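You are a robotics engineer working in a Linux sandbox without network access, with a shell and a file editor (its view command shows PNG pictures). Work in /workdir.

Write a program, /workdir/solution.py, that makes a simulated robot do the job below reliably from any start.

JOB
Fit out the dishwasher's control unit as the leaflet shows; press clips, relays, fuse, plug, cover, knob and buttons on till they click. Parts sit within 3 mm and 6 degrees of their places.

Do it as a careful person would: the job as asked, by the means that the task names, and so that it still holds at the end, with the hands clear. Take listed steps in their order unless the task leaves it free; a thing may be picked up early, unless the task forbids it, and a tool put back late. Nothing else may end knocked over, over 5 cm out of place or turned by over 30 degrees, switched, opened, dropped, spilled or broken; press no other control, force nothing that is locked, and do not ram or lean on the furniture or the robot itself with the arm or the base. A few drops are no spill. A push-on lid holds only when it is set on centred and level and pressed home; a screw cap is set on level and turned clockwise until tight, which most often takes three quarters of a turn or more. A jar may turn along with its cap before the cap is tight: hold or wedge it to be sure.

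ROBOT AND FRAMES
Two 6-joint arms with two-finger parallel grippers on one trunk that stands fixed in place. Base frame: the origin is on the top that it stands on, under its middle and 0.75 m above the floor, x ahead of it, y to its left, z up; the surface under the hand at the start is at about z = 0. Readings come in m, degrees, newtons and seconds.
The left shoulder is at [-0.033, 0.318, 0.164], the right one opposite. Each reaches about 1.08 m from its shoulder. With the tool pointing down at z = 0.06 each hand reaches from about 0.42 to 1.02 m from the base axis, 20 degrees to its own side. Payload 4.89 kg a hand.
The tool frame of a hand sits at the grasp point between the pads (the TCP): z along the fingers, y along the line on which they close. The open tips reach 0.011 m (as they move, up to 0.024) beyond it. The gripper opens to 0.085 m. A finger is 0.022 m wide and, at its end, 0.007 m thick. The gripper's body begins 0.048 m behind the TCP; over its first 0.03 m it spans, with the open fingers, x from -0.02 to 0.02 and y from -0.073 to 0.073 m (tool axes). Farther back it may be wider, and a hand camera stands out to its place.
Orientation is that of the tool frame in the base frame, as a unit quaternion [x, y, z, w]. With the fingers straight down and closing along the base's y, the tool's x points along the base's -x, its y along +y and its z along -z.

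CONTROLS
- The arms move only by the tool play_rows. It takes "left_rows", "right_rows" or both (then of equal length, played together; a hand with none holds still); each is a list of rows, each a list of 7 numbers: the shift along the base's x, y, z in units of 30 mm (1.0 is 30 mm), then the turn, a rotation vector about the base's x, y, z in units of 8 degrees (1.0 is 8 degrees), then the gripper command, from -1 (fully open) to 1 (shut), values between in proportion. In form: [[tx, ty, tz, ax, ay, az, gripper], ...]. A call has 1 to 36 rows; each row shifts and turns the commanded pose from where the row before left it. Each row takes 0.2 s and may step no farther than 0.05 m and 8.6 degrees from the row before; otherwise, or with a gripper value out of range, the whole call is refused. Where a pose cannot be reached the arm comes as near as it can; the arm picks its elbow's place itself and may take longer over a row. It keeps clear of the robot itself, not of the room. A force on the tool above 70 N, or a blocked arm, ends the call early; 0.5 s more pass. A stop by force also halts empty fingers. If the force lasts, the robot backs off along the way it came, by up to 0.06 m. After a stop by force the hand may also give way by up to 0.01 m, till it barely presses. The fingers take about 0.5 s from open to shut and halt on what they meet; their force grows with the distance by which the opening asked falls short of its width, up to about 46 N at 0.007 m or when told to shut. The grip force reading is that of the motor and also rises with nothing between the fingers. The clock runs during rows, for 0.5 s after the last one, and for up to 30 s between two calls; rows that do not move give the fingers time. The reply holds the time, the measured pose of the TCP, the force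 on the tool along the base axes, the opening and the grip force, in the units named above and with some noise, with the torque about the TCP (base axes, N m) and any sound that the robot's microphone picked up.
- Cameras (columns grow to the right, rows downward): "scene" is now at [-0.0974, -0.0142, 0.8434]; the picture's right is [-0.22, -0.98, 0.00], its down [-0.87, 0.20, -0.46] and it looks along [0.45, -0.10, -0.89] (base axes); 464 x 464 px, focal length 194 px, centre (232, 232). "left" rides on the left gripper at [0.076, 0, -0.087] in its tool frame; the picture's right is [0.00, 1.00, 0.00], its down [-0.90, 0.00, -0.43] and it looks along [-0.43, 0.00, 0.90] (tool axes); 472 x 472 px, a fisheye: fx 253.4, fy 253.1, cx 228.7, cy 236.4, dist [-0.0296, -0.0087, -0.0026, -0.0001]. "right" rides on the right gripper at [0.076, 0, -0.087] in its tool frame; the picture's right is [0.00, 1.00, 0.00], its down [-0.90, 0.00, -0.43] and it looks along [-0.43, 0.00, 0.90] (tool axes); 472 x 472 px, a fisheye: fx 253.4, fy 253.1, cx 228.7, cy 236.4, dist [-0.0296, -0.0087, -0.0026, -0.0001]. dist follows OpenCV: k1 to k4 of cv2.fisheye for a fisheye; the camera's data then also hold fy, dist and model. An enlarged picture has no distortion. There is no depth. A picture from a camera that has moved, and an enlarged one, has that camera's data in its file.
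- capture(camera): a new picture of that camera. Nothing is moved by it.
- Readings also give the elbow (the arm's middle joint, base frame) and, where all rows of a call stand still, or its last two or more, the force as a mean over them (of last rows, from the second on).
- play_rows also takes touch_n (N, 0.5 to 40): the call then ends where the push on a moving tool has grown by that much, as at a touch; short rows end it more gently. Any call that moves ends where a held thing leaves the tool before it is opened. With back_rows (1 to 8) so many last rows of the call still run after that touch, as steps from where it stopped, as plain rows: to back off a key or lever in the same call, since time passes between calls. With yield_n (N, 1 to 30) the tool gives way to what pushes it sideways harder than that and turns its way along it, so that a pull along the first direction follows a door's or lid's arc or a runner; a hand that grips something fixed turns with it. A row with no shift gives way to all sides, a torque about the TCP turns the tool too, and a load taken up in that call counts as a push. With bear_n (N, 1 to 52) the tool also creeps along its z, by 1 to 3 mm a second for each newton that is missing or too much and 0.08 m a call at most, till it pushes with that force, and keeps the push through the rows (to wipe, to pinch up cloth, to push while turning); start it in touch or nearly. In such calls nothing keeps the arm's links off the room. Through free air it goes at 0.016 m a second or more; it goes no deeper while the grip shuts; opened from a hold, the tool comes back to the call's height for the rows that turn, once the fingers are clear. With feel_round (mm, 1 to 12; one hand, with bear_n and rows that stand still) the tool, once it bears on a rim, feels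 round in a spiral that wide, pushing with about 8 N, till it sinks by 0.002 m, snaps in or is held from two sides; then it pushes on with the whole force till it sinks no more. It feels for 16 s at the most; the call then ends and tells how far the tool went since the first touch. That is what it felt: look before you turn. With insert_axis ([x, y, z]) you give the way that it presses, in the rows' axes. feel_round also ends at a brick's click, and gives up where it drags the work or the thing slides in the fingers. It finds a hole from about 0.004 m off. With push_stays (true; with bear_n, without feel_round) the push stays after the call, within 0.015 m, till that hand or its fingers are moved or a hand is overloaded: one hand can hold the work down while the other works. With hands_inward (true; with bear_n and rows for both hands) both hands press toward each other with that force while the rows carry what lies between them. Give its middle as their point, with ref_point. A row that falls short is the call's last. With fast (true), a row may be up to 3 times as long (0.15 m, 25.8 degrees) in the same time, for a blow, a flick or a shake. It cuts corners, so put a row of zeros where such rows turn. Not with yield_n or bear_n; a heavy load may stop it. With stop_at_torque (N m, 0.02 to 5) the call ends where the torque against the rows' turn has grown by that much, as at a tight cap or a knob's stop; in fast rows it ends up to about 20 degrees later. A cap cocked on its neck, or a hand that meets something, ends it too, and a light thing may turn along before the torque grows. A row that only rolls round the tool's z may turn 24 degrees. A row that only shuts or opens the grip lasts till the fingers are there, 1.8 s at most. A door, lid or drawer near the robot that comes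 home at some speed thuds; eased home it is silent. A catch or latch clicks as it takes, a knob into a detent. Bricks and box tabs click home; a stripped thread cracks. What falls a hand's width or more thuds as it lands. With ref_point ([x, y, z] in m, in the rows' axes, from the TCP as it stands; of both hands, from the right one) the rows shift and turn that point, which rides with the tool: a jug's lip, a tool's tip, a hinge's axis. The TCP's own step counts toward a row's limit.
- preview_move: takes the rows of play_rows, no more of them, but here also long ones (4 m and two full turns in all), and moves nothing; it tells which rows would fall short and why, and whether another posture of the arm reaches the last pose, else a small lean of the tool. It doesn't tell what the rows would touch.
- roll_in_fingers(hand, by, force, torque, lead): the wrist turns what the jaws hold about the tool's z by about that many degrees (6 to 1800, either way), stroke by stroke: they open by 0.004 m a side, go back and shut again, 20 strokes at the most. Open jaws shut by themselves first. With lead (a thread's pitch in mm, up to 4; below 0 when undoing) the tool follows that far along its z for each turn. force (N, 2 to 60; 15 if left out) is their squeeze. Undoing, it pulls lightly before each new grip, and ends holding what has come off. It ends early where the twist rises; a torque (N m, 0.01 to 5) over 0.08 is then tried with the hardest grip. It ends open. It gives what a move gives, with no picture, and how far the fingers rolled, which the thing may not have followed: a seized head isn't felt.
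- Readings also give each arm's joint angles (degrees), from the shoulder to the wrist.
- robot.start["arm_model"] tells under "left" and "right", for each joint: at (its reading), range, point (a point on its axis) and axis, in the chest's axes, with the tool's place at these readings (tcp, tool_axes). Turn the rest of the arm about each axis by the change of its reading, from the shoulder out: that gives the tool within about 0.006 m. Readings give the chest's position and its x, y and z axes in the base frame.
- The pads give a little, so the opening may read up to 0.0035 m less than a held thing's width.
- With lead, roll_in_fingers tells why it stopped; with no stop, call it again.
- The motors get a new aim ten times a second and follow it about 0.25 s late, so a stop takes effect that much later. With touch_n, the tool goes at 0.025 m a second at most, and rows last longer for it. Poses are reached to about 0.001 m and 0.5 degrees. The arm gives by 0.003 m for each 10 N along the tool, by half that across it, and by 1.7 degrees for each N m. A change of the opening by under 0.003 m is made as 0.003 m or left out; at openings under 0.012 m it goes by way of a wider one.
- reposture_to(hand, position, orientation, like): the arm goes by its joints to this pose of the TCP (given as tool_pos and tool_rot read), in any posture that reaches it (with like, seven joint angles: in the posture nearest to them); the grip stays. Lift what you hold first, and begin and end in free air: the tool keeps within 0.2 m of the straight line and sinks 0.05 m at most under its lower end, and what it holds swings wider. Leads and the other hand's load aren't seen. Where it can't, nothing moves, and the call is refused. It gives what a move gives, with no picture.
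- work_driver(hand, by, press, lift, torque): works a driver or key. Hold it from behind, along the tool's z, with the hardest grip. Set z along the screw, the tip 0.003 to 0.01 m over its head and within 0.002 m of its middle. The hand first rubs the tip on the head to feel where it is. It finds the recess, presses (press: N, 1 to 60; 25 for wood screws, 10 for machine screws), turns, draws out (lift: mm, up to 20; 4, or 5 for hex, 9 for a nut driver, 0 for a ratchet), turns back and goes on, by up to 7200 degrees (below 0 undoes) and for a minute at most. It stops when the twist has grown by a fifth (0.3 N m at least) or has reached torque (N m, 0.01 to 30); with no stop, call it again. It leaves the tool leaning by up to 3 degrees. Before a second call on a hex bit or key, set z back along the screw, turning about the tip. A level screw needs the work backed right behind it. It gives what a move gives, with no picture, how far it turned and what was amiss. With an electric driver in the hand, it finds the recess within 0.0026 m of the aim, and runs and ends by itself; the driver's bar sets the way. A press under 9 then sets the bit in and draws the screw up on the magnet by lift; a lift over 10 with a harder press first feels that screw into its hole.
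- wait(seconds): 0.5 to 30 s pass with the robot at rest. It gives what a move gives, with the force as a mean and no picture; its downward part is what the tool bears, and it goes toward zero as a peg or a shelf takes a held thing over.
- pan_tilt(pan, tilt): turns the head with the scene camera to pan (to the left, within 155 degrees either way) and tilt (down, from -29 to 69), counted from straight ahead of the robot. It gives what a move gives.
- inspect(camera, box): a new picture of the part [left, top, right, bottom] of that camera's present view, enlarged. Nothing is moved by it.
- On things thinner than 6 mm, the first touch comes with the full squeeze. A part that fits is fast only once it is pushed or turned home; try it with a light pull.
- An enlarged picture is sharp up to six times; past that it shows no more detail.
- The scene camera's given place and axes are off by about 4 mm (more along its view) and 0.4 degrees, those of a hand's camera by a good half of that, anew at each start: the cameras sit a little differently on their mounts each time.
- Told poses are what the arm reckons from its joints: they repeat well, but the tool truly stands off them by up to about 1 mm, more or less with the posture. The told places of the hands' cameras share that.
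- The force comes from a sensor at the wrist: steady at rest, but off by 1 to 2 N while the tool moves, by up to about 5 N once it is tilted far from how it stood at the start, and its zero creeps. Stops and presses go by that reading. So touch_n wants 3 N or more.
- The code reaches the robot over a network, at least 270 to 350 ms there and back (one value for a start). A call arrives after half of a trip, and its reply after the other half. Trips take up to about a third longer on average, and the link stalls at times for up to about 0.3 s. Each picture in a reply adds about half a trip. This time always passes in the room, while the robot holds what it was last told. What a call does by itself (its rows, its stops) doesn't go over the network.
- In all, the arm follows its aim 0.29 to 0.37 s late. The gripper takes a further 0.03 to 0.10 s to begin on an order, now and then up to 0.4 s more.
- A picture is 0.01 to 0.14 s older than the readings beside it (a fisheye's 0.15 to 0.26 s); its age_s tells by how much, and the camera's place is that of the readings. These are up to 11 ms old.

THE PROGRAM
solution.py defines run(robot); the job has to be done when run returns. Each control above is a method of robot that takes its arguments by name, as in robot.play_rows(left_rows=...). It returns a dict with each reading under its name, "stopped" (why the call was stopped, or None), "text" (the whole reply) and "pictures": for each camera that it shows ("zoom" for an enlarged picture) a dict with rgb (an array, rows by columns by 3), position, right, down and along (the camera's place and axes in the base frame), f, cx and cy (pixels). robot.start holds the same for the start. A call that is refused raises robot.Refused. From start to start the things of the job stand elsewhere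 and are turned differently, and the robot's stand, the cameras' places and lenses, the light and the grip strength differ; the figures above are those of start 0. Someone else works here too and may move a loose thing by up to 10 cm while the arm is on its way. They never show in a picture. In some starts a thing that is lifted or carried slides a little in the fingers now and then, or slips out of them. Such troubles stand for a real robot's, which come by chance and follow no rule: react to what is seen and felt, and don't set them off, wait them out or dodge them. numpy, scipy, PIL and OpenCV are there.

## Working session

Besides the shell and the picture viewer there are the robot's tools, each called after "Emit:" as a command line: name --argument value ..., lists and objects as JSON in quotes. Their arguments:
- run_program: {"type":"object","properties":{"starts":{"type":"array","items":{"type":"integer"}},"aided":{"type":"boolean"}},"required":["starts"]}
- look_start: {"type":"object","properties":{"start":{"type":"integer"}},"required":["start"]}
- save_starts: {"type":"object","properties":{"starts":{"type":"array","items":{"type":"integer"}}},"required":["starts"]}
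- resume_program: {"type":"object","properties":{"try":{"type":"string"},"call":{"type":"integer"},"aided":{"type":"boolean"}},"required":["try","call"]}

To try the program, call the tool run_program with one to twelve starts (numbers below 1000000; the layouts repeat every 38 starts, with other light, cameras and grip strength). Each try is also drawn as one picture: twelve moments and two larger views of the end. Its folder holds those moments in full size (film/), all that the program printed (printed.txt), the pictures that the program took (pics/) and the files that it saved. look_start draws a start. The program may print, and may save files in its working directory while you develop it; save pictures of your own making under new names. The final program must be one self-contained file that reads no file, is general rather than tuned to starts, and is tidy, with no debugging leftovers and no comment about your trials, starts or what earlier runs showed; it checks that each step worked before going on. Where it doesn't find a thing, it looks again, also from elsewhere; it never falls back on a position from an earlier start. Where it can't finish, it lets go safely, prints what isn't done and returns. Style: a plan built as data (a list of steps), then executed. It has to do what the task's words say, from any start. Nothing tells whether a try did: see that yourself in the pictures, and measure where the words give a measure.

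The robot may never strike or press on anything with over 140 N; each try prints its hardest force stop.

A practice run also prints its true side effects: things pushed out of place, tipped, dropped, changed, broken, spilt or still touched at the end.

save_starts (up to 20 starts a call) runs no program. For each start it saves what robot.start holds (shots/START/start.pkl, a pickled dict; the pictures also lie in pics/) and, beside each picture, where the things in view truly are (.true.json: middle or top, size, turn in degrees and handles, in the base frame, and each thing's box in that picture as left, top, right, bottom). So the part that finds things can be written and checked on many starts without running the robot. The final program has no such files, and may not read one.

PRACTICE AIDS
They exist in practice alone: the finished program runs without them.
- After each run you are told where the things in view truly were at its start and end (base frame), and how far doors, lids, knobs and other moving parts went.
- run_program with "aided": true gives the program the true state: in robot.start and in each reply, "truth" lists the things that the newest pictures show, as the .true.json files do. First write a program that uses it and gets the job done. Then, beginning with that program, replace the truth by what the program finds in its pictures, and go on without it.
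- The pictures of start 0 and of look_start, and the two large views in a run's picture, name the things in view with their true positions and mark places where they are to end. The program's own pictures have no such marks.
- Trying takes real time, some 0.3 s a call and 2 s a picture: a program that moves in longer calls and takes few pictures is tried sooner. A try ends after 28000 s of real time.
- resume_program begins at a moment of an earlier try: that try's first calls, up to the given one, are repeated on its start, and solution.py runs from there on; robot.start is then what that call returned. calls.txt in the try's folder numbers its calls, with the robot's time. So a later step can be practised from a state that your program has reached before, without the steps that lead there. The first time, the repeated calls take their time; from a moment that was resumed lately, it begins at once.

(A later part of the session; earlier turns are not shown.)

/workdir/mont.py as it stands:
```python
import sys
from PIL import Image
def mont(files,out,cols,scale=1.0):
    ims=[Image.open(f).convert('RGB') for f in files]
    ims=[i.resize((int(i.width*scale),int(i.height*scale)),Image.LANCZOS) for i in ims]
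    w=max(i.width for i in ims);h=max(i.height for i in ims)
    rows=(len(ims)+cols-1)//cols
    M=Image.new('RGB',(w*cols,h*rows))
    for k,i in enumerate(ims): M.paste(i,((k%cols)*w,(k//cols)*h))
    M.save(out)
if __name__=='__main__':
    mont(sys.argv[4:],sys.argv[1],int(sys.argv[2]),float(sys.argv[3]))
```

View /workdir/v/a.png

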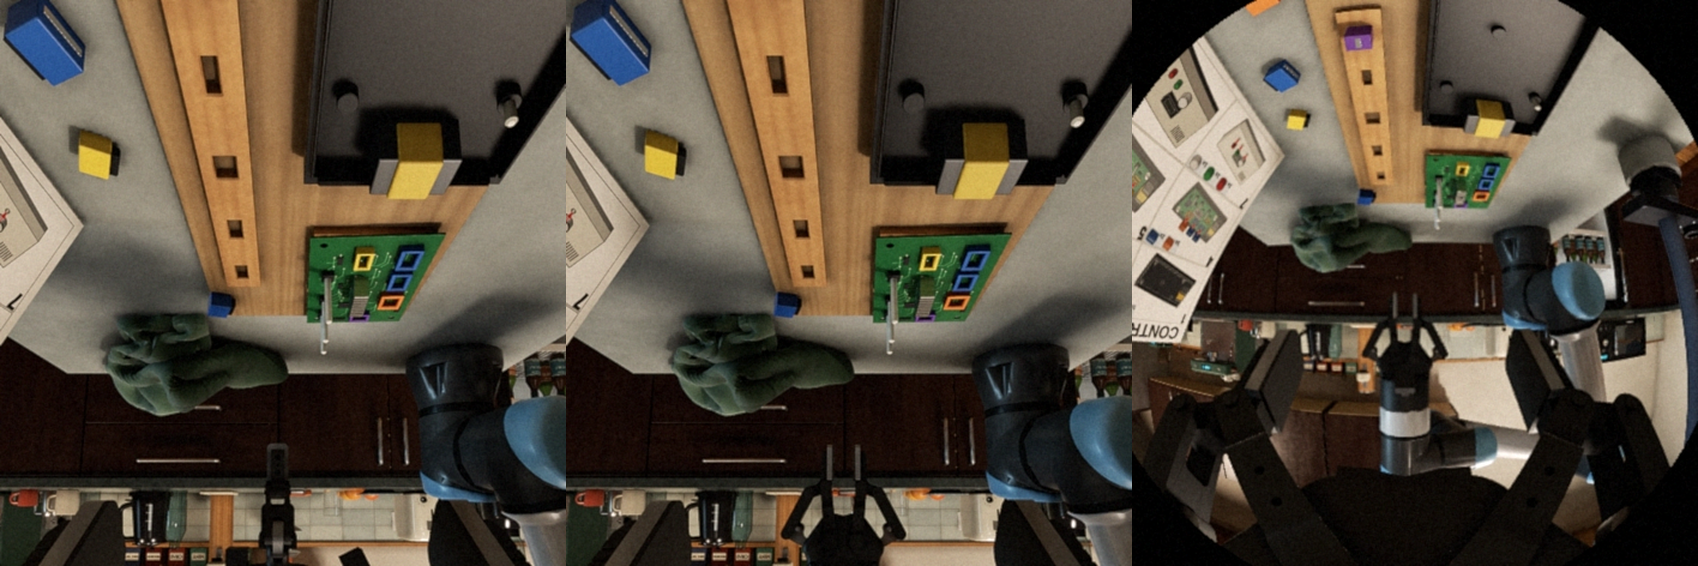

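```bash
cd /workdir; cat > dev/vis0.py <<'E'
import numpy as np, cv2, json, glob, os
from scipy.spatial.transform import Rotation as Rot
from scipy.optimize import least_squares
np.set_printoptions(suppress=True,linewidth=200,precision=4)
class Pic:
    def __init__(s,f):
        s.name=f; d=json.load(open(f[:-4]+'.json')); s.d=d
        s.rgb=cv2.imread(f)[:,:,::-1].copy()
        R=np.array([d['right'],d['down'],d['along']]).T; U,_,V=np.linalg.svd(R); s.R0=U@V; s.p0=np.array(d['position'])
        s.f=d['f']; s.fy=d.get('fy',d['f']); s.c=np.array([d['cx'],d['cy']]); s.k=d.get('dist'); s.set(np.zeros(6))
    def set(s,x): s.p=s.p0+s.R0@x[:3]; s.R=s.R0@Rot.from_rotvec(x[3:6]).as_matrix()
    def proj(s,P):
        q=(np.asarray(P)-s.p)@s.R
        if s.k is None: return q[...,:2]/q[...,2:]*[s.f,s.fy]+s.c-0.5
        r=np.hypot(q[...,0],q[...,1]); th=np.arctan2(r,q[...,2]); k=s.k
        td=th*(1+k[0]*th**2+k[1]*th**4+k[2]*th**6+k[3]*th**8)
        return q[...,:2]*(td/r)[...,None]*[s.f,s.fy]+s.c-0.5
    def ray(s,u):
        q=(np.asarray(u,float)+0.5-s.c)/[s.f,s.fy]; q=np.concatenate([q,np.ones(q.shape[:-1]+(1,))],-1)
        d=q@s.R.T; return d/np.linalg.norm(d,axis=-1,keepdims=True)
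    def hit(s,u,z):
        d=s.ray(u); return s.p+d*((z-s.p[2])/d[...,2])[...,None]
def ortho(pic,c,yaw,z,w,h,res):
    a=np.radians(yaw); ex=np.array([np.cos(a),np.sin(a),0]); ey=np.array([-np.sin(a),np.cos(a),0])
    X,Y=np.meshgrid((np.arange(int(w/res))+.5)*res-w/2,h/2-(np.arange(int(h/res))+.5)*res)
    P=np.array([c[0],c[1],z])+X[...,None]*ex+Y[...,None]*ey
    u=pic.proj(P).astype(np.float32)
    return cv2.remap(pic.rgb,u[...,0],u[...,1],cv2.INTER_CUBIC),(u.min(-1)>3)&(u.max(-1)<468)
def tri(pics,us):
    A=np.zeros((3,3));b=np.zeros(3)
    for p,u in zip(pics,us):
        d=p.ray(u); M=np.eye(3)-np.outer(d,d); A+=M;b+=M@p.p
    return np.linalg.solve(A,b)
E
cat > dev/ba0.py <<'E'
import sys; sys.path.insert(0,'/workdir/dev')
from vis0 import *
fs=sorted(glob.glob('runs/006_start0/pics/*_zoom.png'))
pics=[Pic(f) for f in fs]
for i,p in enumerate(pics): print(i,p.name[-12:],p.p0,round(p.f),end=' | ')
card=pics[:24]
sift=cv2.SIFT_create(contrastThreshold=0.02)
F=[]
for p in card:
    o,m=ortho(p,(0.263,0.145),93,0.019,0.2,0.14,0.0002)
    k,d=sift.detectAndCompute(cv2.cvtColor(o,cv2.COLOR_RGB2GRAY),m.astype(np.uint8))
    xy=np.array([q.pt for q in k]); a=np.radians(93)
    X=(xy[:,0]+.5)*0.0002-0.1; Y=0.07-(xy[:,1]+.5)*0.0002
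    P=np.c_[0.263+X*np.cos(a)-Y*np.sin(a),0.145+X*np.sin(a)+Y*np.cos(a),np.full(len(X),0.019)]
    F.append((P,p.proj(P),d))
M=[]
for i in range(24):
  for j in range(i+1,24):
    if i//3==j//3 or i%3==0 or j%3==0: continue
    for a,b in cv2.BFMatcher().knnMatch(F[i][2],F[j][2],k=2):
        if a.distance<0.6*b.distance and np.linalg.norm(F[i][0][a.queryIdx]-F[j][0][a.trainIdx])<0.008:
            M.append((i,j,*F[i][1][a.queryIdx],*F[j][1][a.trainIdx]))
M=np.array(M); print(len(M))
def res(x):
    for p in card: p.set(x[:6])
    A=np.zeros((len(M),3));Bq=A.copy()
    for i,p in enumerate(card):
        m=M[:,0]==i; A[m]=p.hit(M[m,2:4],x[6]); m=M[:,1]==i; Bq[m]=p.hit(M[m,4:6],x[6])
    return np.r_[(A-Bq)[:,:2].ravel()*1000, x[:3]*1000/3*.3, x[3:6]/0.005*.3]
r=least_squares(res,np.r_[np.zeros(6),0.019],loss='cauchy',f_scale=0.15,x_scale=0.001)
print(r.x*1000, np.median(np.abs(r.fun)))
np.save('dev/cal0_left.npy',r.x[:6])
E
python3 dev/ba0.py
```

```text
0 005_zoom.png [0.2605 0.1461 0.2392] 525 | 1 006_zoom.png [0.2605 0.1461 0.2392] 880 | 2 007_zoom.png [0.2605 0.1461 0.2392] 874 | 3 010_zoom.png [0.1603 0.147  0.2356] 526 | 4 012_zoom.png [0.1603 0.147  0.2356] 882 | 5 013_zoom.png [0.1603 0.147  0.2356] 880 | 6 017_zoom.png [0.2441 0.0424 0.2349] 525 | 7 018_zoom.png [0.2441 0.0424 0.2349] 890 | 8 019_zoom.png [0.2441 0.0424 0.2349] 881 | 9 022_zoom.png [0.2619 0.1434 0.2389] 526 | 10 023_zoom.png [0.2619 0.1434 0.2389] 879 | 11 025_zoom.png [0.2619 0.1434 0.2389] 876 | 12 028_zoom.png [0.304  0.0964 0.2514] 526 | 13 029_zoom.png [0.304  0.0964 0.2514] 883 | 14 030_zoom.png [0.304  0.0964 0.2514] 879 | 15 034_zoom.png [0.3164 0.1137 0.2497] 524 | 16 035_zoom.png [0.3164 0.1137 0.2497] 881 | 17 036_zoom.png [0.3164 0.1137 0.2497] 878 | 18 040_zoom.png [0.3179 0.1148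 0.2495] 525 | 19 041_zoom.png [0.3179 0.1148 0.2495] 882 | 20 042_zoom.png [0.3179 0.1148 0.2495] 878 | 21 045_zoom.png [0.318  0.1157 0.2494] 524 | 22 046_zoom.png [0.318  0.1157 0.2494] 883 | 23 047_zoom.png [0.318  0.1157 0.2494] 876 | 24 052_zoom.png [0.3206 0.1177 0.2502] 226 | 25 053_zoom.png [0.3206 0.1177 0.2502] 241 | 26 054_zoom.png [0.3206 0.1177 0.2502] 259 | 27 058_zoom.png [ 0.266  -0.1193  0.278 ] 464 | 28 059_zoom.png [ 0.266  -0.1193  0.278 ] 809 | 29 060_zoom.png [ 0.266  -0.1193  0.278 ] 805 | 30 063_zoom.png [ 0.112  -0.1196  0.2395] 464 | 31 065_zoom.png [ 0.112  -0.1196  0.2395] 811 | 32 066_zoom.png [ 0.112  -0.1196  0.2395] 807 | 33 070_zoom.png [ 0.2473 -0.2345  0.2628] 464 | 34 071_zoom.png [ 0.2473 -0.2345  0.2628] 822 | 35 072_zoom.png [ 0.2473 -0.2345  0.2628] 808 | 36 076_zoom.png [ 0.3601 -0.      0.2755] 364 | 37 077_zoom.png [ 0.3601 -0.      0.2755] 789 | 38 078_zoom.png [ 0.3601 -0.      0.2755] 785 | 39 083_zoom.png [ 0.2635 -0.3755  0.3182] 465 | 40 084_zoom.png [ 0.2635 -0.3755  0.3182] 836 | 41 088_zoom.png [ 0.2493 -0.4892  0.292 ] 464 | 42 089_zoom.png [ 0.2493 -0.4892  0.292 ] 838 | 43 092_zoom.png [ 0.2667 -0.3798  0.3186] 465 | 44 093_zoom.png [ 0.2667 -0.3798  0.3186] 836 | 45 098_zoom.png [ 0.2461 -0.2598  0.2923] 464 | 46 099_zoom.png [ 0.2461 -0.2598  0.2923] 840 | 47 102_zoom.png [ 0.2662 -0.3706  0.3184] 464 | 48 103_zoom.png [ 0.2662 -0.3706  0.3184] 838 | 49 110_zoom.png [ 0.3504 -0.2654  0.2365] 356 | 50 113_zoom.png [ 0.3504 -0.2654  0.2365] 356 | 5711
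[ 0.2501  1.0937  2.3087  6.5079  0.0101 11.7747 19.6833] 0.12246436117053366
```

```bash
cd /workdir; cat > dev/orth.py <<'E'
import sys; sys.path.insert(0,'/workdir/dev')
from vis0 import *
fs=sorted(glob.glob('runs/006_start0/pics/*_zoom.png'))
pics=[Pic(f) for f in fs]
cal=np.load('dev/cal0_left.npy')
for p in pics[:39]: p.set(cal)
def grid(ps,c,yaw,z,w,h,res,gam=1):
    acc=0;n=0
    for p in ps:
        o,m=ortho(p,c,yaw,z,w,h,res); acc=acc+o*m[...,None].astype(float); n=n+m
    o=(255*(acc/np.maximum(n,1)[...,None]/255)**gam).astype(np.uint8)
    for x in range(-int(w*50)*10,int(w*50)*10+1,10):
        u=int(round((x/1000+w/2)/res-.5)); 
        for y in range(-int(h*50)*10,int(h*50)*10+1,10):
            v=int(round((h/2-y/1000)/res-.5)); cv2.drawMarker(o,(u,v),(255,0,255),cv2.MARKER_CROSS,7,1)
            if x==-int(w*50)*10+10: cv2.putText(o,str(y),(0,v+4),0,0.4,(255,255,0),1)
        cv2.putText(o,str(x),(u-10,12),0,0.4,(255,255,0),1)
    return o
if __name__=='__main__':
    a=grid(pics[1:3]+pics[10:12],(0.263,0.145),93,0.0265,0.19,0.13,0.000125)
    cv2.imwrite('v/a.png',a[:,:,::-1])
    a=grid(pics[28:30],(0.268,-0.12),-90,0.029,0.24,0.15,0.00016,0.55)
    cv2.imwrite('v/b.png',a[:,:,::-1])
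E
python3 dev/orth.py
```

```text
(no output)
```

View /workdir/v/a.png

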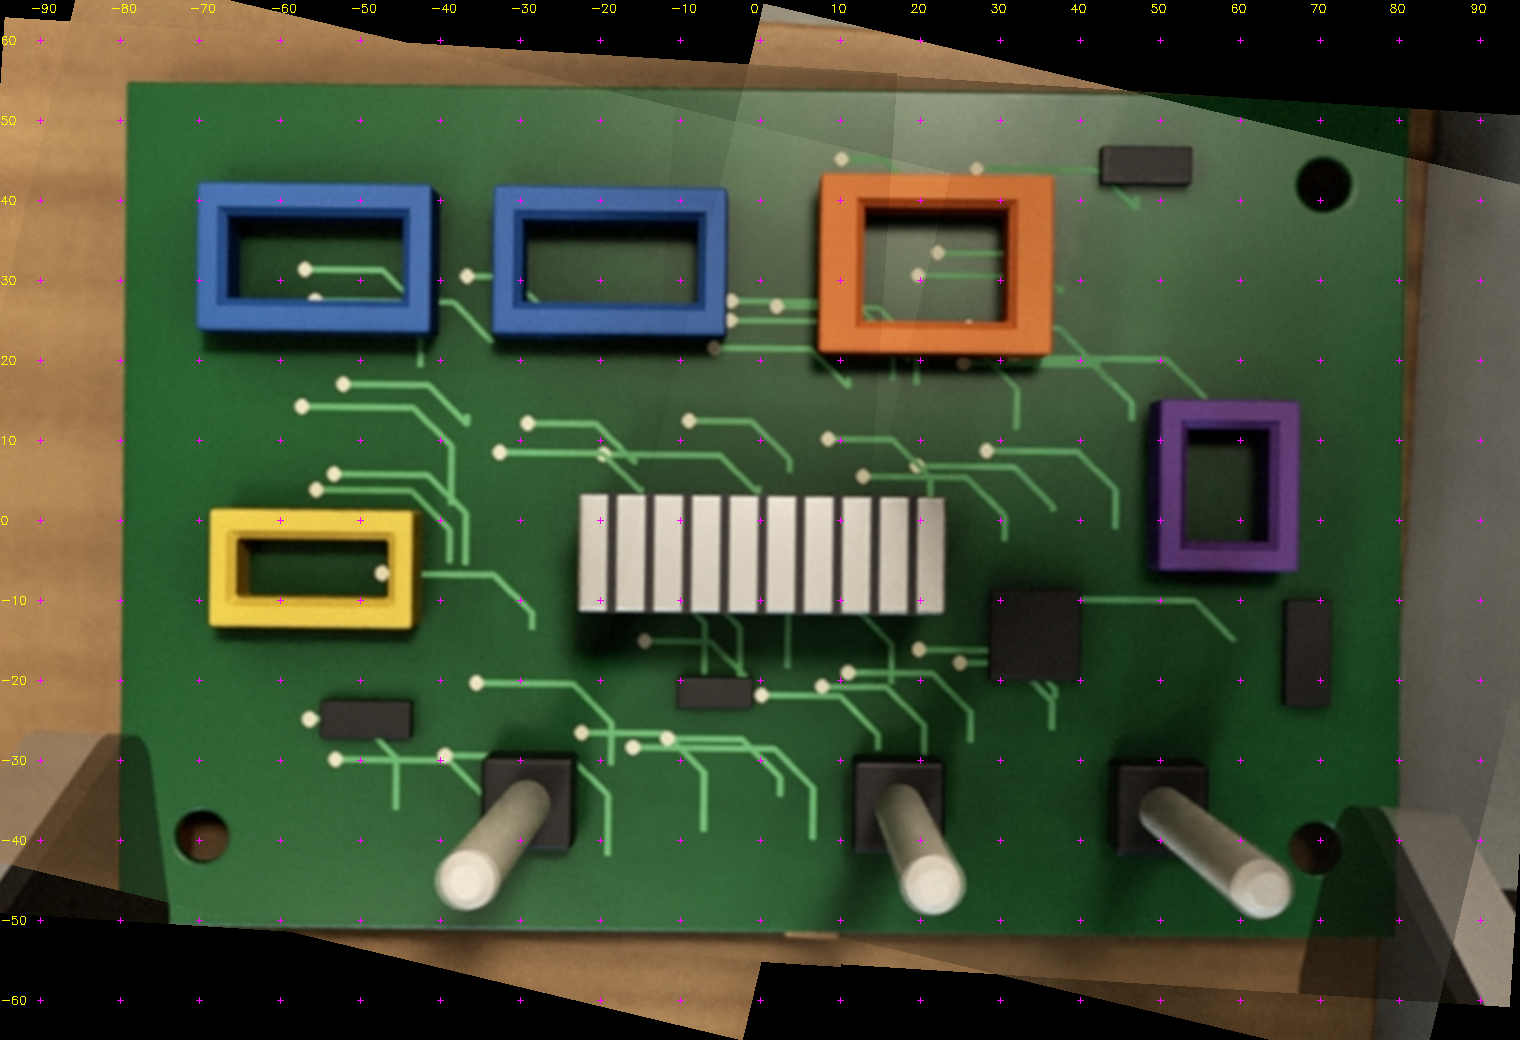

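View /workdir/v/b.png

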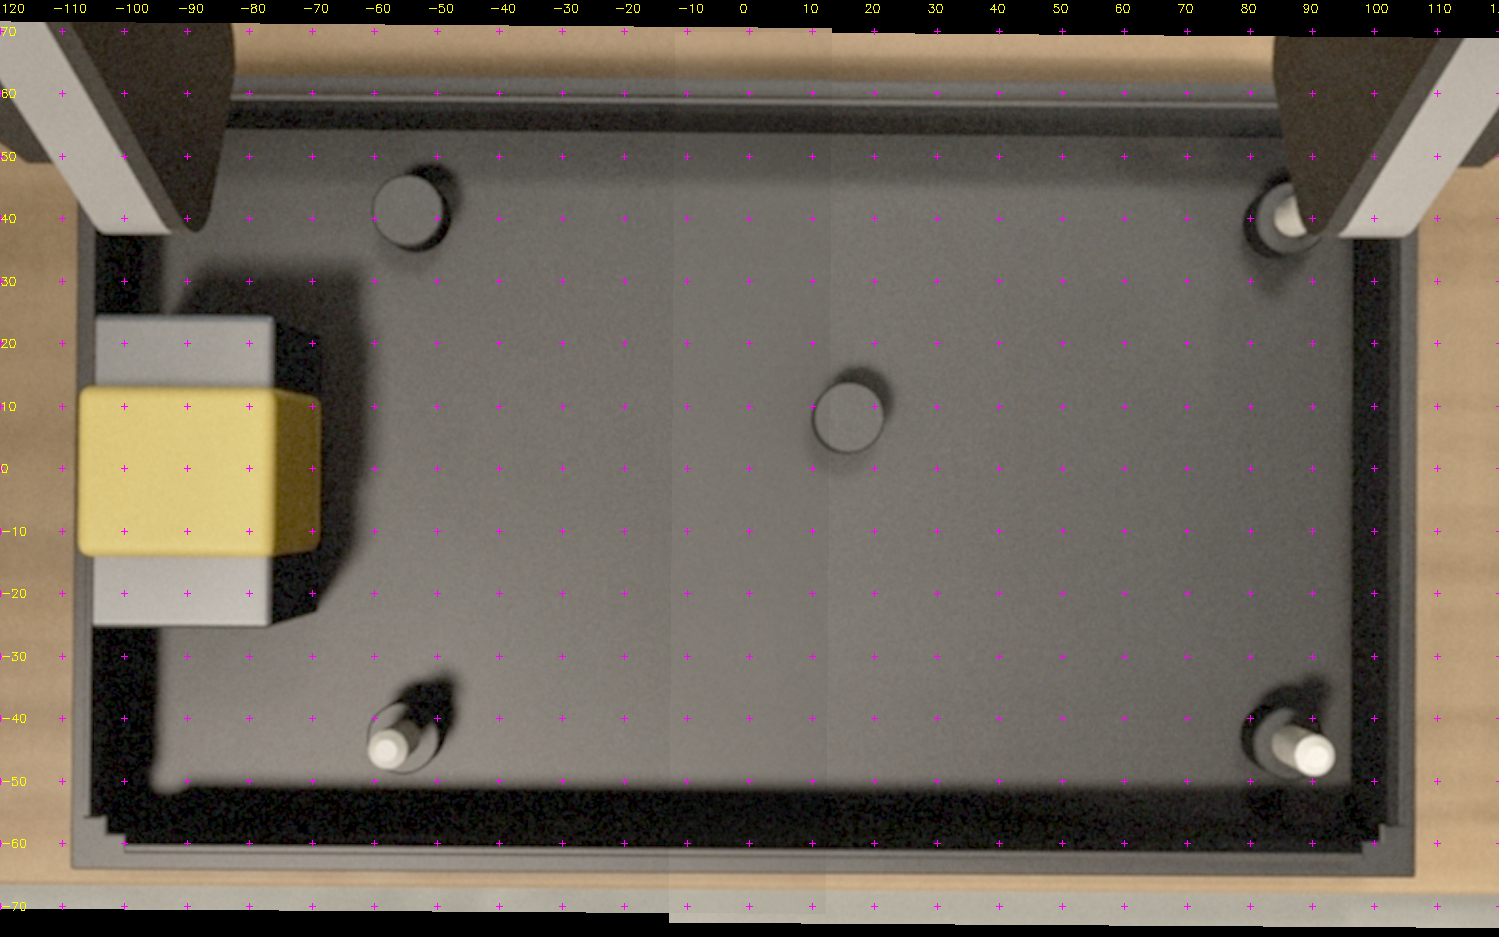

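```bash
cd /workdir; cat >> dev/ba0.py <<'E'
np.save('dev/M0.npy',M)
E
python3 dev/ba0.py | tail -1; cat > dev/ba1.py <<'E'
import sys; sys.path.insert(0,'/workdir/dev')
from vis0 import *
fs=sorted(glob.glob('runs/006_start0/pics/*_zoom.png'))
card=[Pic(f) for f in fs[:24]]
M=np.load('dev/M0.npy'); M=M[M[:,1]<18]
for i in range(6): print([int(((M[:,0]//3==i)&(M[:,1]//3==j)).sum()) for j in range(6)])
for p in card: p.f0=p.f
def res(x,fz,pr=True):
    for p in card: p.set(x[:6]); p.f=p.fy=p.f0*(1+x[7]*fz)
    A=np.zeros((len(M),3));Bq=A.copy()
    for i,p in enumerate(card):
        m=M[:,0]==i; A[m]=p.hit(M[m,2:4],x[6]); m=M[:,1]==i; Bq[m]=p.hit(M[m,4:6],x[6])
    return np.r_[(A-Bq)[:,:2].ravel()*1000, x[:3]*1000/3*.3, x[3:6]/0.005*.3]
for fz in (0,1):
    r=least_squares(res,np.r_[np.zeros(6),0.019,0],loss='cauchy',f_scale=0.15,x_scale=0.001,args=(fz,))
    print(r.x*1000, np.median(np.abs(r.fun)))
    e=r.fun[:-6].reshape(-1,2)
    for i in range(6): print([np.round(np.median(e[(M[:,0]//3==i)&(M[:,1]//3==j)],0),2).tolist() for j in range(i+1,6)])
E
python3 dev/ba1.py
```

```text
[ 0.2501  1.0937  2.3087  6.5079  0.0101 11.7747 19.6833] 0.12246436117053366
[0, 73, 202, 439, 105, 100]
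[0, 0, 64, 68, 15, 21]
[0, 0, 0, 194, 108, 113]
[0, 0, 0, 0, 132, 141]
[0, 0, 0, 0, 0, 356]
[0, 0, 0, 0, 0, 0]
[ 0.5724  0.8136 -2.8393  5.2317 -1.3256 15.4934 19.7079  0.    ] 0.10491648355512306
[[0.1, 0.16], [0.16, -0.02], [0.06, 0.08], [-0.0, -0.07], [0.05, -0.08]]
[[0.05, -0.19], [-0.06, -0.06], [-0.24, -0.18], [-0.29, -0.15]]
[[-0.11, 0.12], [-0.2, -0.07], [-0.13, -0.08]]
[[-0.06, -0.18], [-0.0, -0.19]]
[[0.08, 0.03]]
[]
[  0.4606   1.031    1.4757   6.2866  -0.8494  15.3379  19.6911 -24.1916] 0.10219583040244062
[[0.1, 0.12], [0.15, -0.03], [0.08, 0.06], [-0.0, -0.06], [0.03, -0.09]]
[[0.07, -0.21], [-0.07, -0.06], [-0.24, -0.16], [-0.26, -0.09]]
[[-0.09, 0.11], [-0.18, -0.06], [-0.13, -0.07]]
[[-0.08, -0.16], [-0.03, -0.18]]
[[0.07, 0.03]]
[]
```

```bash
cd /workdir; mkdir -p src; cat > src/a_head.py <<'E'
"""Fits out the dishwasher's control unit, step by step as its leaflet shows.

Lengths are in metres (in millimetres where a part's shape is written down),
angles in degrees, and poses are 4 x 4 matrices in the robot's base frame.
"""
import itertools

import cv2
import numpy as np
from scipy.spatial.transform import Rotation

MM = 0.001


class Trouble(Exception):
    """Something did not go as planned; the step has to be looked at anew."""


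# ---------------------------------------------------------------- geometry

def turn(axis, degrees):
    """The pose that only turns about the axis 'x', 'y' or 'z'."""
    return pose(rot=Rotation.from_euler(axis, degrees, degrees=True).as_matrix())


def pose(at=(0, 0, 0), rot=np.eye(3)):
    result = np.eye(4)
    result[:3, :3], result[:3, 3] = rot, at
    return result


def shift(x=0.0, y=0.0, z=0.0):
    return pose((x, y, z))


def twist(six):
    """The pose of a small shift and rotation vector."""
    return pose(six[:3], Rotation.from_rotvec(six[3:]).as_matrix())


def inv(frame):
    return pose(-frame[:3, :3].T @ frame[:3, 3], frame[:3, :3].T)


def apply(frame, points):
    return np.asarray(points) @ frame[:3, :3].T + frame[:3, 3]


def unit(vectors):
    return vectors / np.maximum(np.linalg.norm(vectors, axis=-1, keepdims=True), 1e-12)


def between(start, end):
    """The shift and the rotation vector (degrees) that lead from start to end."""
    spin = Rotation.from_matrix(end[:3, :3] @ start[:3, :3].T).as_rotvec(degrees=True)
    return end[:3, 3] - start[:3, 3], spin


def apart(first, second):
    """The distance and the angle between two poses."""
    return tuple(np.linalg.norm(part) for part in between(first, second))


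def heading(vector):
    return np.degrees(np.arctan2(vector[1], vector[0]))


def lean(vector):
    """The angle of a unit vector from straight up."""
    return np.degrees(np.arccos(np.clip(vector[2], -1, 1)))


DOWN = turn('y', 180)
E
cat > dev/arm0.py <<'E'
import sys
exec(open('/workdir/src/a_head.py').read())
np.set_printoptions(suppress=True,linewidth=200,precision=4)
class Chain:
    """The joints of one arm."""

    def __init__(self, model, chest):
        self.used = [i for i, axis in enumerate(model['axis']) if any(axis)]
        self.zero = np.array(model['at'])[self.used]
        self.low, self.high = np.array(model['range'])[self.used].T
        self.points = np.array(model['point'])[self.used] + chest
        self.axes = unit(np.array(model['axis'])[self.used])
        axes = Rotation.from_matrix(np.array(model['tool_axes']).T).as_matrix()
        self.tool = pose(np.array(model['tcp']) + chest, axes)

    def forward(self, joints):
        """The tool's pose, and a point and the axis of each joint."""
        turns = Rotation.from_rotvec(self.axes * (joints - self.zero)[:, None], degrees=True).as_matrix()
        frame, points, axes = np.eye(4), [], []
        for point, axis, rot in zip(self.points, self.axes, turns):
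            points.append(apply(frame, point))
            axes.append(frame[:3, :3] @ axis)
            frame = frame @ pose(point - rot @ point, rot)
        return frame @ self.tool, np.array(points), np.array(axes)

    def solve(self, goal, margin=4.0):
        """The joint angles for a tool pose, or None if it is out of reach."""
        way = heading(goal[:3, 3] - self.points[0])
        joints = np.array([way * self.axes[0, 2], 0, 110, 110, 90, 0.0])
        for count in range(40):
            tool, points, axes = self.forward(joints)
            if count == 0:
                joints[5] = -axes[5, 2] * (heading(tool[:3, 0]) - heading(goal[:3, 0] * goal[2, 2] * -1 + 1e-9))
                continue
            gap, spin = between(tool, goal)
            if np.linalg.norm(gap) < 1e-4 and np.linalg.norm(spin) < 0.02:
                joints[5] = (joints[5] + 180) % 360 - 180
                inside = np.all(joints > self.low + margin) and np.all(joints < self.high - margin)
                return joints if inside and joints[4] > 12 else None
            jacobian = np.hstack([np.cross(axes, tool[:3, 3] - points), axes]).T
            step = np.degrees(np.linalg.lstsq(jacobian, np.r_[gap, np.radians(spin)], rcond=1e-4)[0])
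            joints = joints + step * min(1, 25 / np.abs(step).max())
        return None

class A:
    def __init__(s,robot,side):
        s.r=robot; s.side=side; s.chain=Chain(robot.start['arm_model'][side],np.array(robot.start['chest position'])); s.note(robot.start); s.aim=s.tool.copy(); s.g=-1
    def note(s,r):
        s.last=r; s.tool=pose(r[s.side+'_tool_pos'],Rotation.from_quat(r[s.side+'_tool_rot']).as_matrix()); s.q=np.array(r[s.side+'_joint angles'])[s.chain.used]
    def go(s,T,still=2,step=0.04,quiet=False,**kw):
        q1=s.chain.solve(T)
        if q1 is None: print('NO IK',T[:3,3]); return False
        Ts=[s.chain.forward(s.q+t*(q1-s.q))[0] for t in np.linspace(0,1,9)]
        ang=max(apart(a,b)[1] for a,b in zip(Ts,Ts[1:]))*8
        n=int(max(1,np.ceil(apart(s.aim,T)[0]/step),np.ceil(ang/7.5)))
        rows=[];cur=s.aim
        for i in range(1,n+1):
            t=i/n; X=T if i==n else pose(s.aim[:3,3]*(1-t)+T[:3,3]*t,s.chain.forward(s.q+t*(q1-s.q))[0][:3,:3])
            d,w=between(cur,X); rows.append([*(d/0.03),*(w/8),s.g]); cur=X
        rows+=[[0]*6+[s.g]]*still
        for i in range(0,len(rows),36): s.note(s.r.play_rows(**{s.side+'_rows':rows[i:i+36]},**kw))
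        s.aim=T.copy() if not s.last['stopped'] else s.tool.copy()
        d,w=between(T,s.tool)
        if not quiet: print('go',s.side,T[:3,3],'err',np.round(d*1000,1),np.round(w,2),s.last['stopped'],np.round(q1-s.q,1),s.last['clock'])
        return True
    def grip(s,gap,n=3):
        s.g=1-gap/0.0425; s.note(s.r.play_rows(**{s.side+'_rows':[[0]*6+[s.g]]*n}))
    def cam(s,cam,yaw=0,tilt=0,**kw):
        T=turn('z',yaw)@turn('y',tilt)@DOWN
        T[:3,3]=np.array(cam)-T[:3,:3]@[0.076,0,-0.087]
        return s.go(T,**kw)
    def zoom(s,P,radius):
        C=s.tool@pose([0.076,0,-0.087],np.array([[0,1,0],[-0.9036,0,-0.4284],[-0.4284,0,0.9036]]).T)
        c=s.r.start['pictures'][s.side]
        q=apply(inv(C),P); r=np.hypot(q[0],q[1]); th=np.arctan2(r,q[2]); k=c['dist']; td=th*(1+k[0]*th**2+k[1]*th**4)
        u=q[:2]/r*td*c['f']+[c['cx'],c['cy']]; sz=max(20,c['f']*np.arctan(radius/np.linalg.norm(q)))
        box=[int(max(0,u[0]-sz)),int(max(0,u[1]-sz)),int(min(472,u[0]+sz)),int(min(472,u[1]+sz))]
        return s.r.inspect(camera=s.side,box=box)
E
cat > solution.py <<'E'
import sys; sys.path.insert(0,'/workdir/dev')
from arm0 import *
import pickle
def run(robot):
    L,R=A(robot,'left'),A(robot,'right')
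    log=[]
    def shot(a,tag,P,rad):
        r=a.zoom(np.array(P),rad); log.append((tag,a.side,a.tool.copy(),r['pictures']['zoom']))
    R.go(shift(0.40,-0.62,0.36)@DOWN)
    def orbit(a,tag,C,rad,views,subs=()):
        C=np.array(C)
        for off,yaw,tilt in views:
            if a.cam(C+off,yaw,tilt,still=3):
                shot(a,tag,C,rad)
                for o,r in subs: shot(a,tag,C+o,r)
    V=[((0,0,0.22),0,0),((0,0.10,0.22),0,0),((0,-0.10,0.22),0,0),((-0.12,0,0.22),0,0),((0,0,0.34),0,0),((0,-0.11,0.20),90,0),((0.1,0,0.22),90,0),((0.10,0.05,0.22),130,0),((0,0.11,0.20),-90,0),((0.11,0.03,0.2),-170,0),((0,0,0.2),-90,20)]
    orbit(L,'card',[0.263,0.145,0.02],0.095,V,[((0,0.04,0),0.055),((0,-0.04,0),0.055)])
    V=[((0,0,0.26),0,0),((-0.13,0,0.22),0,0),((0,-0.13,0.24),90,0),((0,0.13,0.24),-90,0),((0.13,0,0.24),-160,0)]
    orbit(L,'housing',[0.268,-0.12,0.02],0.125,V,[((0,0.06,0),0.07),((0,-0.06,0),0.07)])
    V=[((-0.03,0,0.25),0,0),((-0.12,0,0.22),0,0),((0.0,-0.1,0.22),90,0)]
    orbit(L,'board',[0.385,0.0,0.017],0.16,V,[((0,0.07,0),0.07),((0,-0.07,0),0.07)])
    V=[((0,0,0.17),0,0),((-0.08,0,0.17),0,0),((-0.02,0.08,0.17),0,0),((-0.02,-0.08,0.17),0,0)]
    for n,P in [('blue',[0.469,-0.082,0.009]),('orange',[0.452,-0.188,0.011]),('fuse',[0.471,-0.008,0.007]),('plug',[0.385,-0.128,0.023]),('knob',[0.385,-0.21,0.019])]:
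        orbit(L,n,P,0.03,V)
    L.go(shift(0.35,0.2,0.2)@DOWN); L.grip(0.02)
    V=[((0,0,0.26),0,0),((0,0.11,0.26),0,0),((0.05,-0.08,0.26),90,0),((0.02,0.12,0.24),-90,0),((0.13,0,0.24),150,0),((0,0,0.34),90,0),((0.1,0,0.26),90,0)]
    orbit(R,'cover',[0.268,-0.375,0.05],0.125,V,[((0,-0.02,0),0.07)])
    V=[((0,0,0.17),0,0),((-0.08,0,0.17),0,0),((-0.02,0.08,0.17),0,0),((-0.02,-0.08,0.17),0,0)]
    for n,P in [('green',[0.385,-0.28,0.017]),('red',[0.452,-0.312,0.008]),('clip',[0.434,-0.37,0.007])]:
        orbit(R,n,P,0.025,V)
    R.go(shift(0.35,-0.3,0.3)@DOWN)
    R.go(shift(0.35,-0.15,0.28)@turn('z',90)@turn('y',-55)@DOWN)
    shot(R,'hand',[0.35,0.2,0.29],0.13)
    L.go(shift(0.35,0.2,0.2)@turn('z',90)@DOWN)
    shot(R,'hand',[0.35,0.2,0.29],0.13)
    R.go(shift(0.35,-0.3,0.3)@DOWN)
    R.go(shift(0.45,-0.62,0.25)@turn('z',80)@turn('y',-45)@DOWN)
    shot(R,'leaflet',[0.62,-0.32,0.1],0.2)
    pickle.dump(log,open('log.pkl','wb'))
E
python3 - <<'E'
import sys; sys.path.insert(0,'/workdir/dev')
from arm0 import *
import pickle,time
s=pickle.load(open('/workdir/shots/0/start.pkl','rb'))
for side in ('left','right'):
    c=Chain(s['arm_model'][side],np.array(s['chest position']))
    for T in [shift(0.3837,-0.0581,0.3606)@DOWN, shift(0.3693, -0.4773, 0.3271)@DOWN, shift(0.261,-0.1595,0.176)@turn('z',80)@DOWN, shift(0.35,-0.15,0.25)@turn('z',90)@turn('y',-55)@DOWN,shift(0.3,0.1,0.05)@turn('z',-170)@turn('y',60)@DOWN]:
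        t=time.time(); print(side,c.solve(T),round(time.time()-t,4))
E
```

```text
left [42.4892  9.4909 77.6755 87.1526 89.9944 42.4934] 0.001
left None 0.0054
left [ 58.2698  18.6595  93.6312 112.2769  89.9943 138.2739] 0.0006
left [ 59.9392  59.0155  18.6753  26.6495 114.2157 161.6373] 0.001
left [  62.6527   33.8108  145.1913  206.2962  145.7513 -121.9903] 0.001
right [32.1617 -3.3952 91.2861 87.8929 90.0013 32.1617] 0.0006
right [-35.7309 -28.9974 114.1034  85.1079  90.0013 -35.7309] 0.0008
right [ 28.3124 -23.1306 133.5574 110.4288  90.0013 -51.6876] 0.0006
right [ -12.7876  -28.3935  136.0413   90.1239   36.9731 -111.577 ] 0.0009
right [  69.9895   41.5194  122.4176  204.8387  138.5864 -139.1172] 0.001
```

Emit:
run_program --starts '[0]'

```text
start 0: the program ran to its end; ended at 254 s after 172 calls; force stops 0; side effects: none; picture: runs/007_start0/film.png
truly, at the start (base frame, m): control housing middle [0.268, -0.12, 0.028], turned -90.0 degrees; circuit card middle [0.263, 0.145, 0.044], turned 93.0 degrees; white clip middle [0.356, -0.372, 0.016], turned 59.0 degrees; white clip middle [0.434, -0.37, 0.007], turned -37.0 degrees; blue relay middle [0.413, 0.189, 0.018], turned 73.0 degrees; blue relay middle [0.469, -0.082, 0.009], turned -68.0 degrees; orange relay middle [0.452, -0.188, 0.011], turned 105.0 degrees; fuse middle [0.471, -0.008, 0.007], turned 65.0 degrees; coding plug middle [0.385, -0.128, 0.023], turned -90.0 degrees; control cover middle [0.268, -0.375, 0.036], turned -90.0 degrees; program knob middle [0.385, -0.21, 0.019], turned -90.0 degrees; green button middle [0.385, -0.28, 0.017], turned -90.0 degrees; red button middle [0.452, -0.312, 0.008], turned -47.0 degrees; teal napkin middle [0.42,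 -0.605, 0.019], its own corners [[0.491, -0.613, 0.002], [0.465, -0.687, 0.001], [0.424, -0.636, 0.049], [0.442, -0.522, 0.001]], 26% lying open; control unit leaflet middle [0.62, -0.128, 0.133], turned -88.0 degrees; control unit parts board middle [0.31, -0.13, 0.009], turned -90.0 degrees
truly, at the end (base frame, m): control housing middle [0.268, -0.12, 0.028], turned -90.0 degrees; circuit card middle [0.263, 0.145, 0.044], turned 93.0 degrees; white clip middle [0.356, -0.372, 0.016], turned 59.0 degrees; white clip middle [0.434, -0.37, 0.007], turned -37.0 degrees; blue relay middle [0.413, 0.189, 0.018], turned 73.0 degrees; blue relay middle [0.469, -0.082, 0.009], turned -68.0 degrees; orange relay middle [0.452, -0.188, 0.011], turned 105.0 degrees; fuse middle [0.471, -0.008, 0.007], turned 65.0 degrees; coding plug middle [0.385, -0.128, 0.023], turned -90.0 degrees; control cover middle [0.268, -0.375, 0.036], turned -90.0 degrees; program knob middle [0.385, -0.21, 0.019], turned -90.0 degrees; green button middle [0.385, -0.28, 0.017], turned -90.0 degrees; red button middle [0.452, -0.312, 0.008], turned -47.0 degrees; teal napkin middle [0.42, -0.605, 0.019], its own corners [[0.491, -0.613, 0.002], [0.465, -0.687, 0.001], [0.424, -0.636, 0.049], [0.442, -0.522, 0.001]], 26% lying open; green shorts middle [0.502, 0.379, 0.031], its own corners (two of the hem, then the upper outer ends) [[0.542, 0.425, 0.001], [0.436, 0.406, 0.001], [0.424, 0.394, 0.034], [0.499, 0.484, 0.002]], the middle of its top edge [0.422, 0.344, 0.057], 22% lying open; control unit parts board middle [0.31, -0.13, 0.009], turned -90.0 degrees
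.318 -0.379  0.223] err [ 0.3 -0.5 -0.5] [0.24 0.08 0.  ] None [ 0.2 -0.1  0.   0.1  0.1  0.2] 172.8
go right [ 0.288 -0.331  0.203] err [ 0.3 -1.5 -0.2] [ 0.   -0.16 -0.16] None [ 0.4  0.1 -0.  -0.   0.   0.3] 180.4
go right [ 0.3322 -0.337   0.203 ] err [-1.1 -1.4 -0.2] [-0.05  0.25  0.34] None [ 0.2  0.1 -0.   0.2 -0.1  0.5] 189.5
go right [ 0.268 -0.299  0.303] err [-1.1 -2.3  0.1] [-0.   -0.16  0.16] None [ 0.7  0.5 -0.2  0.1  0.   0.7] 193.8
go right [ 0.368 -0.299  0.223] err [-0.7 -1.9 -0.5] [-0.   -0.16  0.16] None [ 0.5  0.4 -0.3 -0.2  0.   0.5] 197.2
go right [ 0.461 -0.28   0.1  ] err [-0.3 -1.8 -0.7] [0.11 0.   0.11] None [ 0.3  0.1 -0.3 -0.2  0.1  0.4] 202.3
go right [ 0.381 -0.28   0.1  ] err [-0.3 -1.6 -0.7] [0.11 0.   0.11] None [ 0.3  0.1 -0.2 -0.2  0.1  0.5] 204.9
go right [ 0.441 -0.2    0.1  ] err [-0.5 -1.4 -0.5] [0.11 0.   0.11] None [ 0.2  0.1 -0.2 -0.2  0.1  0.4] 207.6
go right [ 0.441 -0.36   0.1  ] err [-0.3 -1.  -0.3] [-0.23  0.    0.11] None [ 0.1  0.1 -0.1  0.  -0.2  0.2] 210.7
go right [ 0.528 -0.312  0.091] err [-0.1 -1.2 -0.5] [-0.11  0.    0.23] None [ 0.1 -0.  -0.1 -0.1 -0.1  0.2] 213.3
go right [ 0.448 -0.312  0.091] err [-0.4 -1.7 -0.4] [-0.23  0.    0.11] None [ 0.1  0.  -0.  -0.1 -0.2  0.3] 216.0
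go right [ 0.508 -0.232  0.091] err [-0.5 -0.9 -1.1] [-0.11  0.    0.11] None [ 0.  -0.1 -0.1 -0.1 -0.1  0.1] 218.6
go right [ 0.508 -0.392  0.091] err [-0.6 -1.5 -0.6] [-0.23  0.    0.11] None [ 0.1  0.  -0.1 -0.1 -0.2  0.2] 221.7
go right [ 0.51 -0.37  0.09] err [-0.5 -1.1 -0.6] [-0.11  0.    0.23] None [ 0.1 -0.1 -0.1 -0.1 -0.1  0.2] 223.9
go right [ 0.43 -0.37  0.09] err [-0.1 -1.4 -0.5] [-0.23  0.    0.11] None [ 0.1 -0.1 -0.  -0.1 -0.2  0.2] 226.6
go right [ 0.49 -0.29  0.09] err [-0.7 -1.  -0.4] [-0.11  0.    0.11] None [ 0.1  0.1 -0.1 -0.1 -0.1  0.2] 229.3
go right [ 0.49 -0.45  0.09] err [-0.4 -1.  -0.9] [-0.23  0.    0.11] None [-0.  -0.1 -0.1 -0.2 -0.2  0.2] 232.3
go right [ 0.35 -0.3   0.3 ] err [-0.7 -1.3 -0.7] [-0.23  0.    0.11] None [ 0.1  0.2 -0.2 -0.  -0.2  0.3] 235.8
go right [ 0.35 -0.15  0.28] err [-0.4 -0.8 -0.6] [ 0.02 -0.22 -0.11] None [ 0.1  0.3 -0.2 -0.1 -0.   0. ] 240.4
go left [0.35 0.2  0.2 ] err [ 0.4 -1.3 -2.8] [ 0.24  0.08 -0.16] None [-0.3 -0.5 -0.1 -0.4 -0.2 -0.2] 244.6
go right [ 0.35 -0.3   0.3 ] err [ 0.  -1.  -1.4] [-0.11  0.11  0.11] None [ 0.1 -0.  -0.2 -0.1 -0.1  0.1] 249.5
go right [ 0.45 -0.62  0.25] err [ 0.1 -0.7 -0.7] [-0.25 -0.04 -0.04] None [-0.   0.1 -0.1 -0.4  0.  -0.1] 253.8
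```

```bash
cd /workdir; R=$(ls -d runs/* | tail -1); echo $R; grep -v "None \[" $R/printed.txt | cut -c1-260; python3 mont.py v/a.png 3 1.2 $(ls $R/pics/*.png | tail -3)
```

```text
runs/007_start0
```

View /workdir/v/a.png

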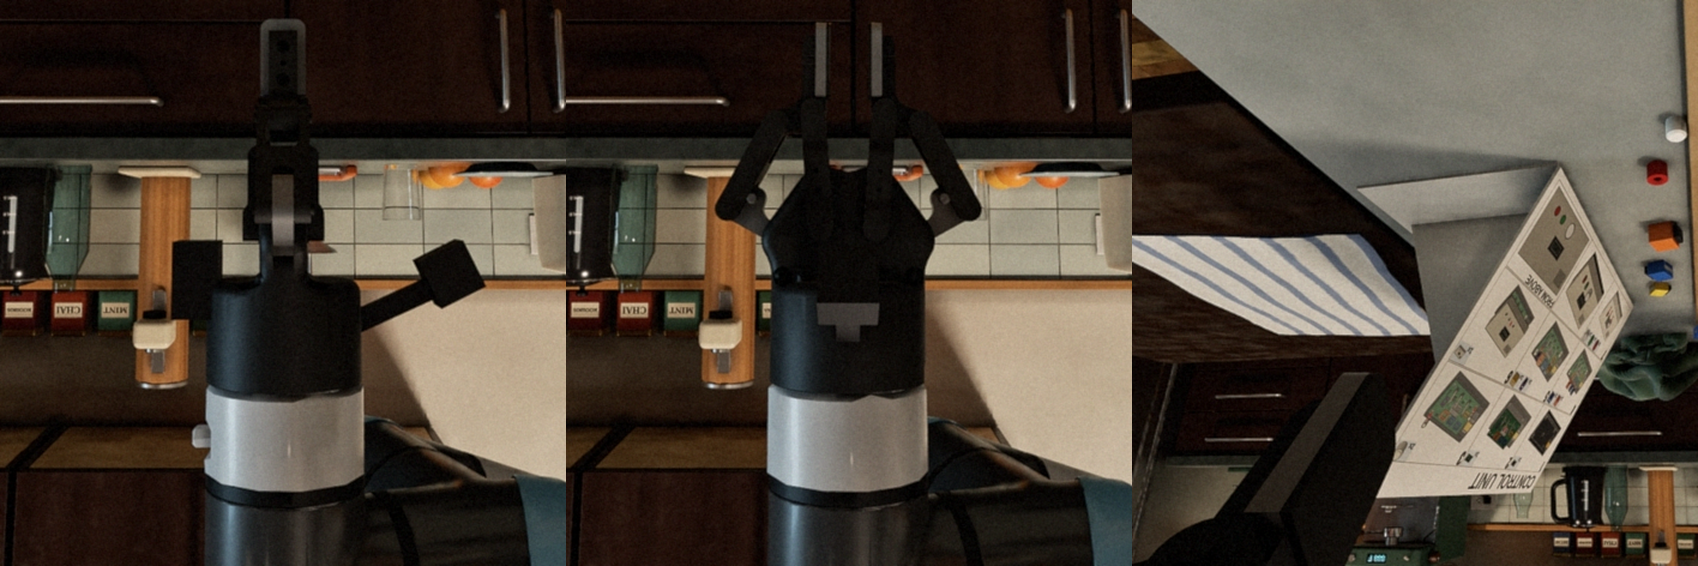

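```bash
cd /workdir
cat > dev/ba2.py <<'E'
import sys; sys.path.insert(0,'/workdir/dev')
from vis0 import *
import pickle
class P2(Pic):
    def __init__(s,d):
        s.d=d; s.rgb=np.array(d['rgb']); R=np.array([d['right'],d['down'],d['along']]).T; U,_,V=np.linalg.svd(R); s.R0=U@V; s.p0=np.array(d['position'])
        s.f=s.f0=d['f']; s.fy=d.get('fy',d['f']); s.c=np.array([d['cx'],d['cy']]); s.k=d.get('dist'); s.set(np.zeros(6))
log=pickle.load(open('runs/007_start0/log.pkl','rb'))
def run(tag,c,yaw,z,w,h,keep):
    card=[P2(l[3]) for l in log if l[0]==tag]
    card=[p for i,p in enumerate(card) if keep(i)]
    sift=cv2.SIFT_create(contrastThreshold=0.02); F=[]
    for p in card:
        o,m=ortho(p,c,yaw,z,w,h,0.0002)
        k,d=sift.detectAndCompute(cv2.cvtColor(o,cv2.COLOR_RGB2GRAY),m.astype(np.uint8))
        xy=np.array([q.pt for q in k]); a=np.radians(yaw)
        X=(xy[:,0]+.25)*0.0002-w/2; Y=h/2-(xy[:,1]+.25)*0.0002
        P=np.c_[c[0]+X*np.cos(a)-Y*np.sin(a),c[1]+X*np.sin(a)+Y*np.cos(a),np.full(len(X),z)]
        F.append((P,p.proj(P),d))
    M=[];n=len(card)
    for i in range(n):
      for j in range(i+1,n):
        if np.linalg.norm(card[i].p0-card[j].p0)<0.001: continue
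        for a,b in cv2.BFMatcher().knnMatch(F[i][2],F[j][2],k=2):
            if a.distance<0.6*b.distance and np.linalg.norm(F[i][0][a.queryIdx]-F[j][0][a.trainIdx])<0.008:
                M.append((i,j,*F[i][1][a.queryIdx],*F[j][1][a.trainIdx]))
    M=np.array(M); print(len(M))
    def res(x,fz):
        for p in card: p.set(x[:6]); p.f=p.fy=p.f0*(1+x[7]*fz)
        A=np.zeros((len(M),3));Bq=A.copy()
        for i,p in enumerate(card):
            m=M[:,0]==i; A[m]=p.hit(M[m,2:4],x[6]); m=M[:,1]==i; Bq[m]=p.hit(M[m,4:6],x[6])
        return np.r_[(A-Bq)[:,:2].ravel()*1000, x[:3]*1000/3*.3, x[3:6]/0.005*.3]
    for fz in (1,0):
        r=least_squares(res,np.r_[np.zeros(6),z,0],loss='cauchy',f_scale=0.15,x_scale=0.001,args=(fz,))
        print(r.x*1000, np.median(np.abs(r.fun)))
    return r.x[:6]
if __name__=='__main__':
    np.save('dev/cal0_left.npy',run('card',(0.263,0.145),93,0.019,0.2,0.14,lambda i:i%3))
    np.save('dev/cal0_right.npy',run('cover',(0.268,-0.375),-90,0.05,0.21,0.12,lambda i:1))
E
python3 dev/ba2.py
```

```text
9036
[ 0.0593 -0.2465 -3.4608  0.3252  1.2964  3.8662 20.1341  1.4721] 0.10717784916305928
[ 0.0537 -0.3338 -3.222  -0.1255  1.3288  3.8674 20.173   0.    ] 0.10847113532884423
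1597
[  0.2751 -10.3243  29.7677   2.4297   3.5377  -0.4485  18.4763  -2.8081] 0.20942085912364905
[  0.3251 -17.2971  43.814    2.5382   3.2196   0.3287   2.3041   0.    ] 0.2090745997443133
```

```bash
cd /workdir; cat > dev/orth.py <<'E'
import sys; sys.path.insert(0,'/workdir/dev')
from ba2 import *
cal=np.load('dev/cal0_left.npy')
def get(tag):
    ps=[P2(l[3]) for l in log if l[0]==tag]
    if tag not in('cover','green','red','clip'):
        for p in ps: p.set(cal)
    return ps
def grid(ps,c,yaw,z,w,h,res,gam=1):
    acc=0;n=0
    for p in ps:
        o,m=ortho(p,c,yaw,z,w,h,res); acc=acc+o*m[...,None].astype(float); n=n+m
    o=(255*(acc/np.maximum(n,1)[...,None]/255)**gam).astype(np.uint8)
    for x in range(-int(w*50)*10,int(w*50)*10+1,10):
        u=int(round((x/1000+w/2)/res-.5)); 
        for y in range(-int(h*50)*10,int(h*50)*10+1,10):
            v=int(round((h/2-y/1000)/res-.5)); cv2.drawMarker(o,(u,v),(255,0,255),cv2.MARKER_CROSS,5,1)
            if x==-int(w*50)*10+10: cv2.putText(o,str(y),(0,v+4),0,0.4,(255,255,0),1)
        if x%20==0: cv2.putText(o,str(x),(u-10,12),0,0.4,(255,255,0),1)
    return o
if __name__=='__main__':
    a=grid(get('card')[0:1],(0.263,0.145),93,0.027,0.24,0.13,0.0002)
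    b=grid(get('cover')[0:1],(0.268,-0.375),-90,0.052,0.24,0.14,0.0002)
    c=grid(get('board')[0:1],(0.385,0.0),-90,0.017,0.36,0.06,0.0003)
    cv2.imwrite('v/a.png',np.vstack([a,b[:,:a.shape[1]],c[:,:a.shape[1]]])[:,:,::-1])
    h=get('housing')
    cv2.imwrite('v/b.png',(255*(np.hstack([h[i].rgb for i in (4,7,8)])/255)**0.6).astype(np.uint8)[:,:,::-1])
E
python3 dev/orth.py
```

```text
(no output)
```

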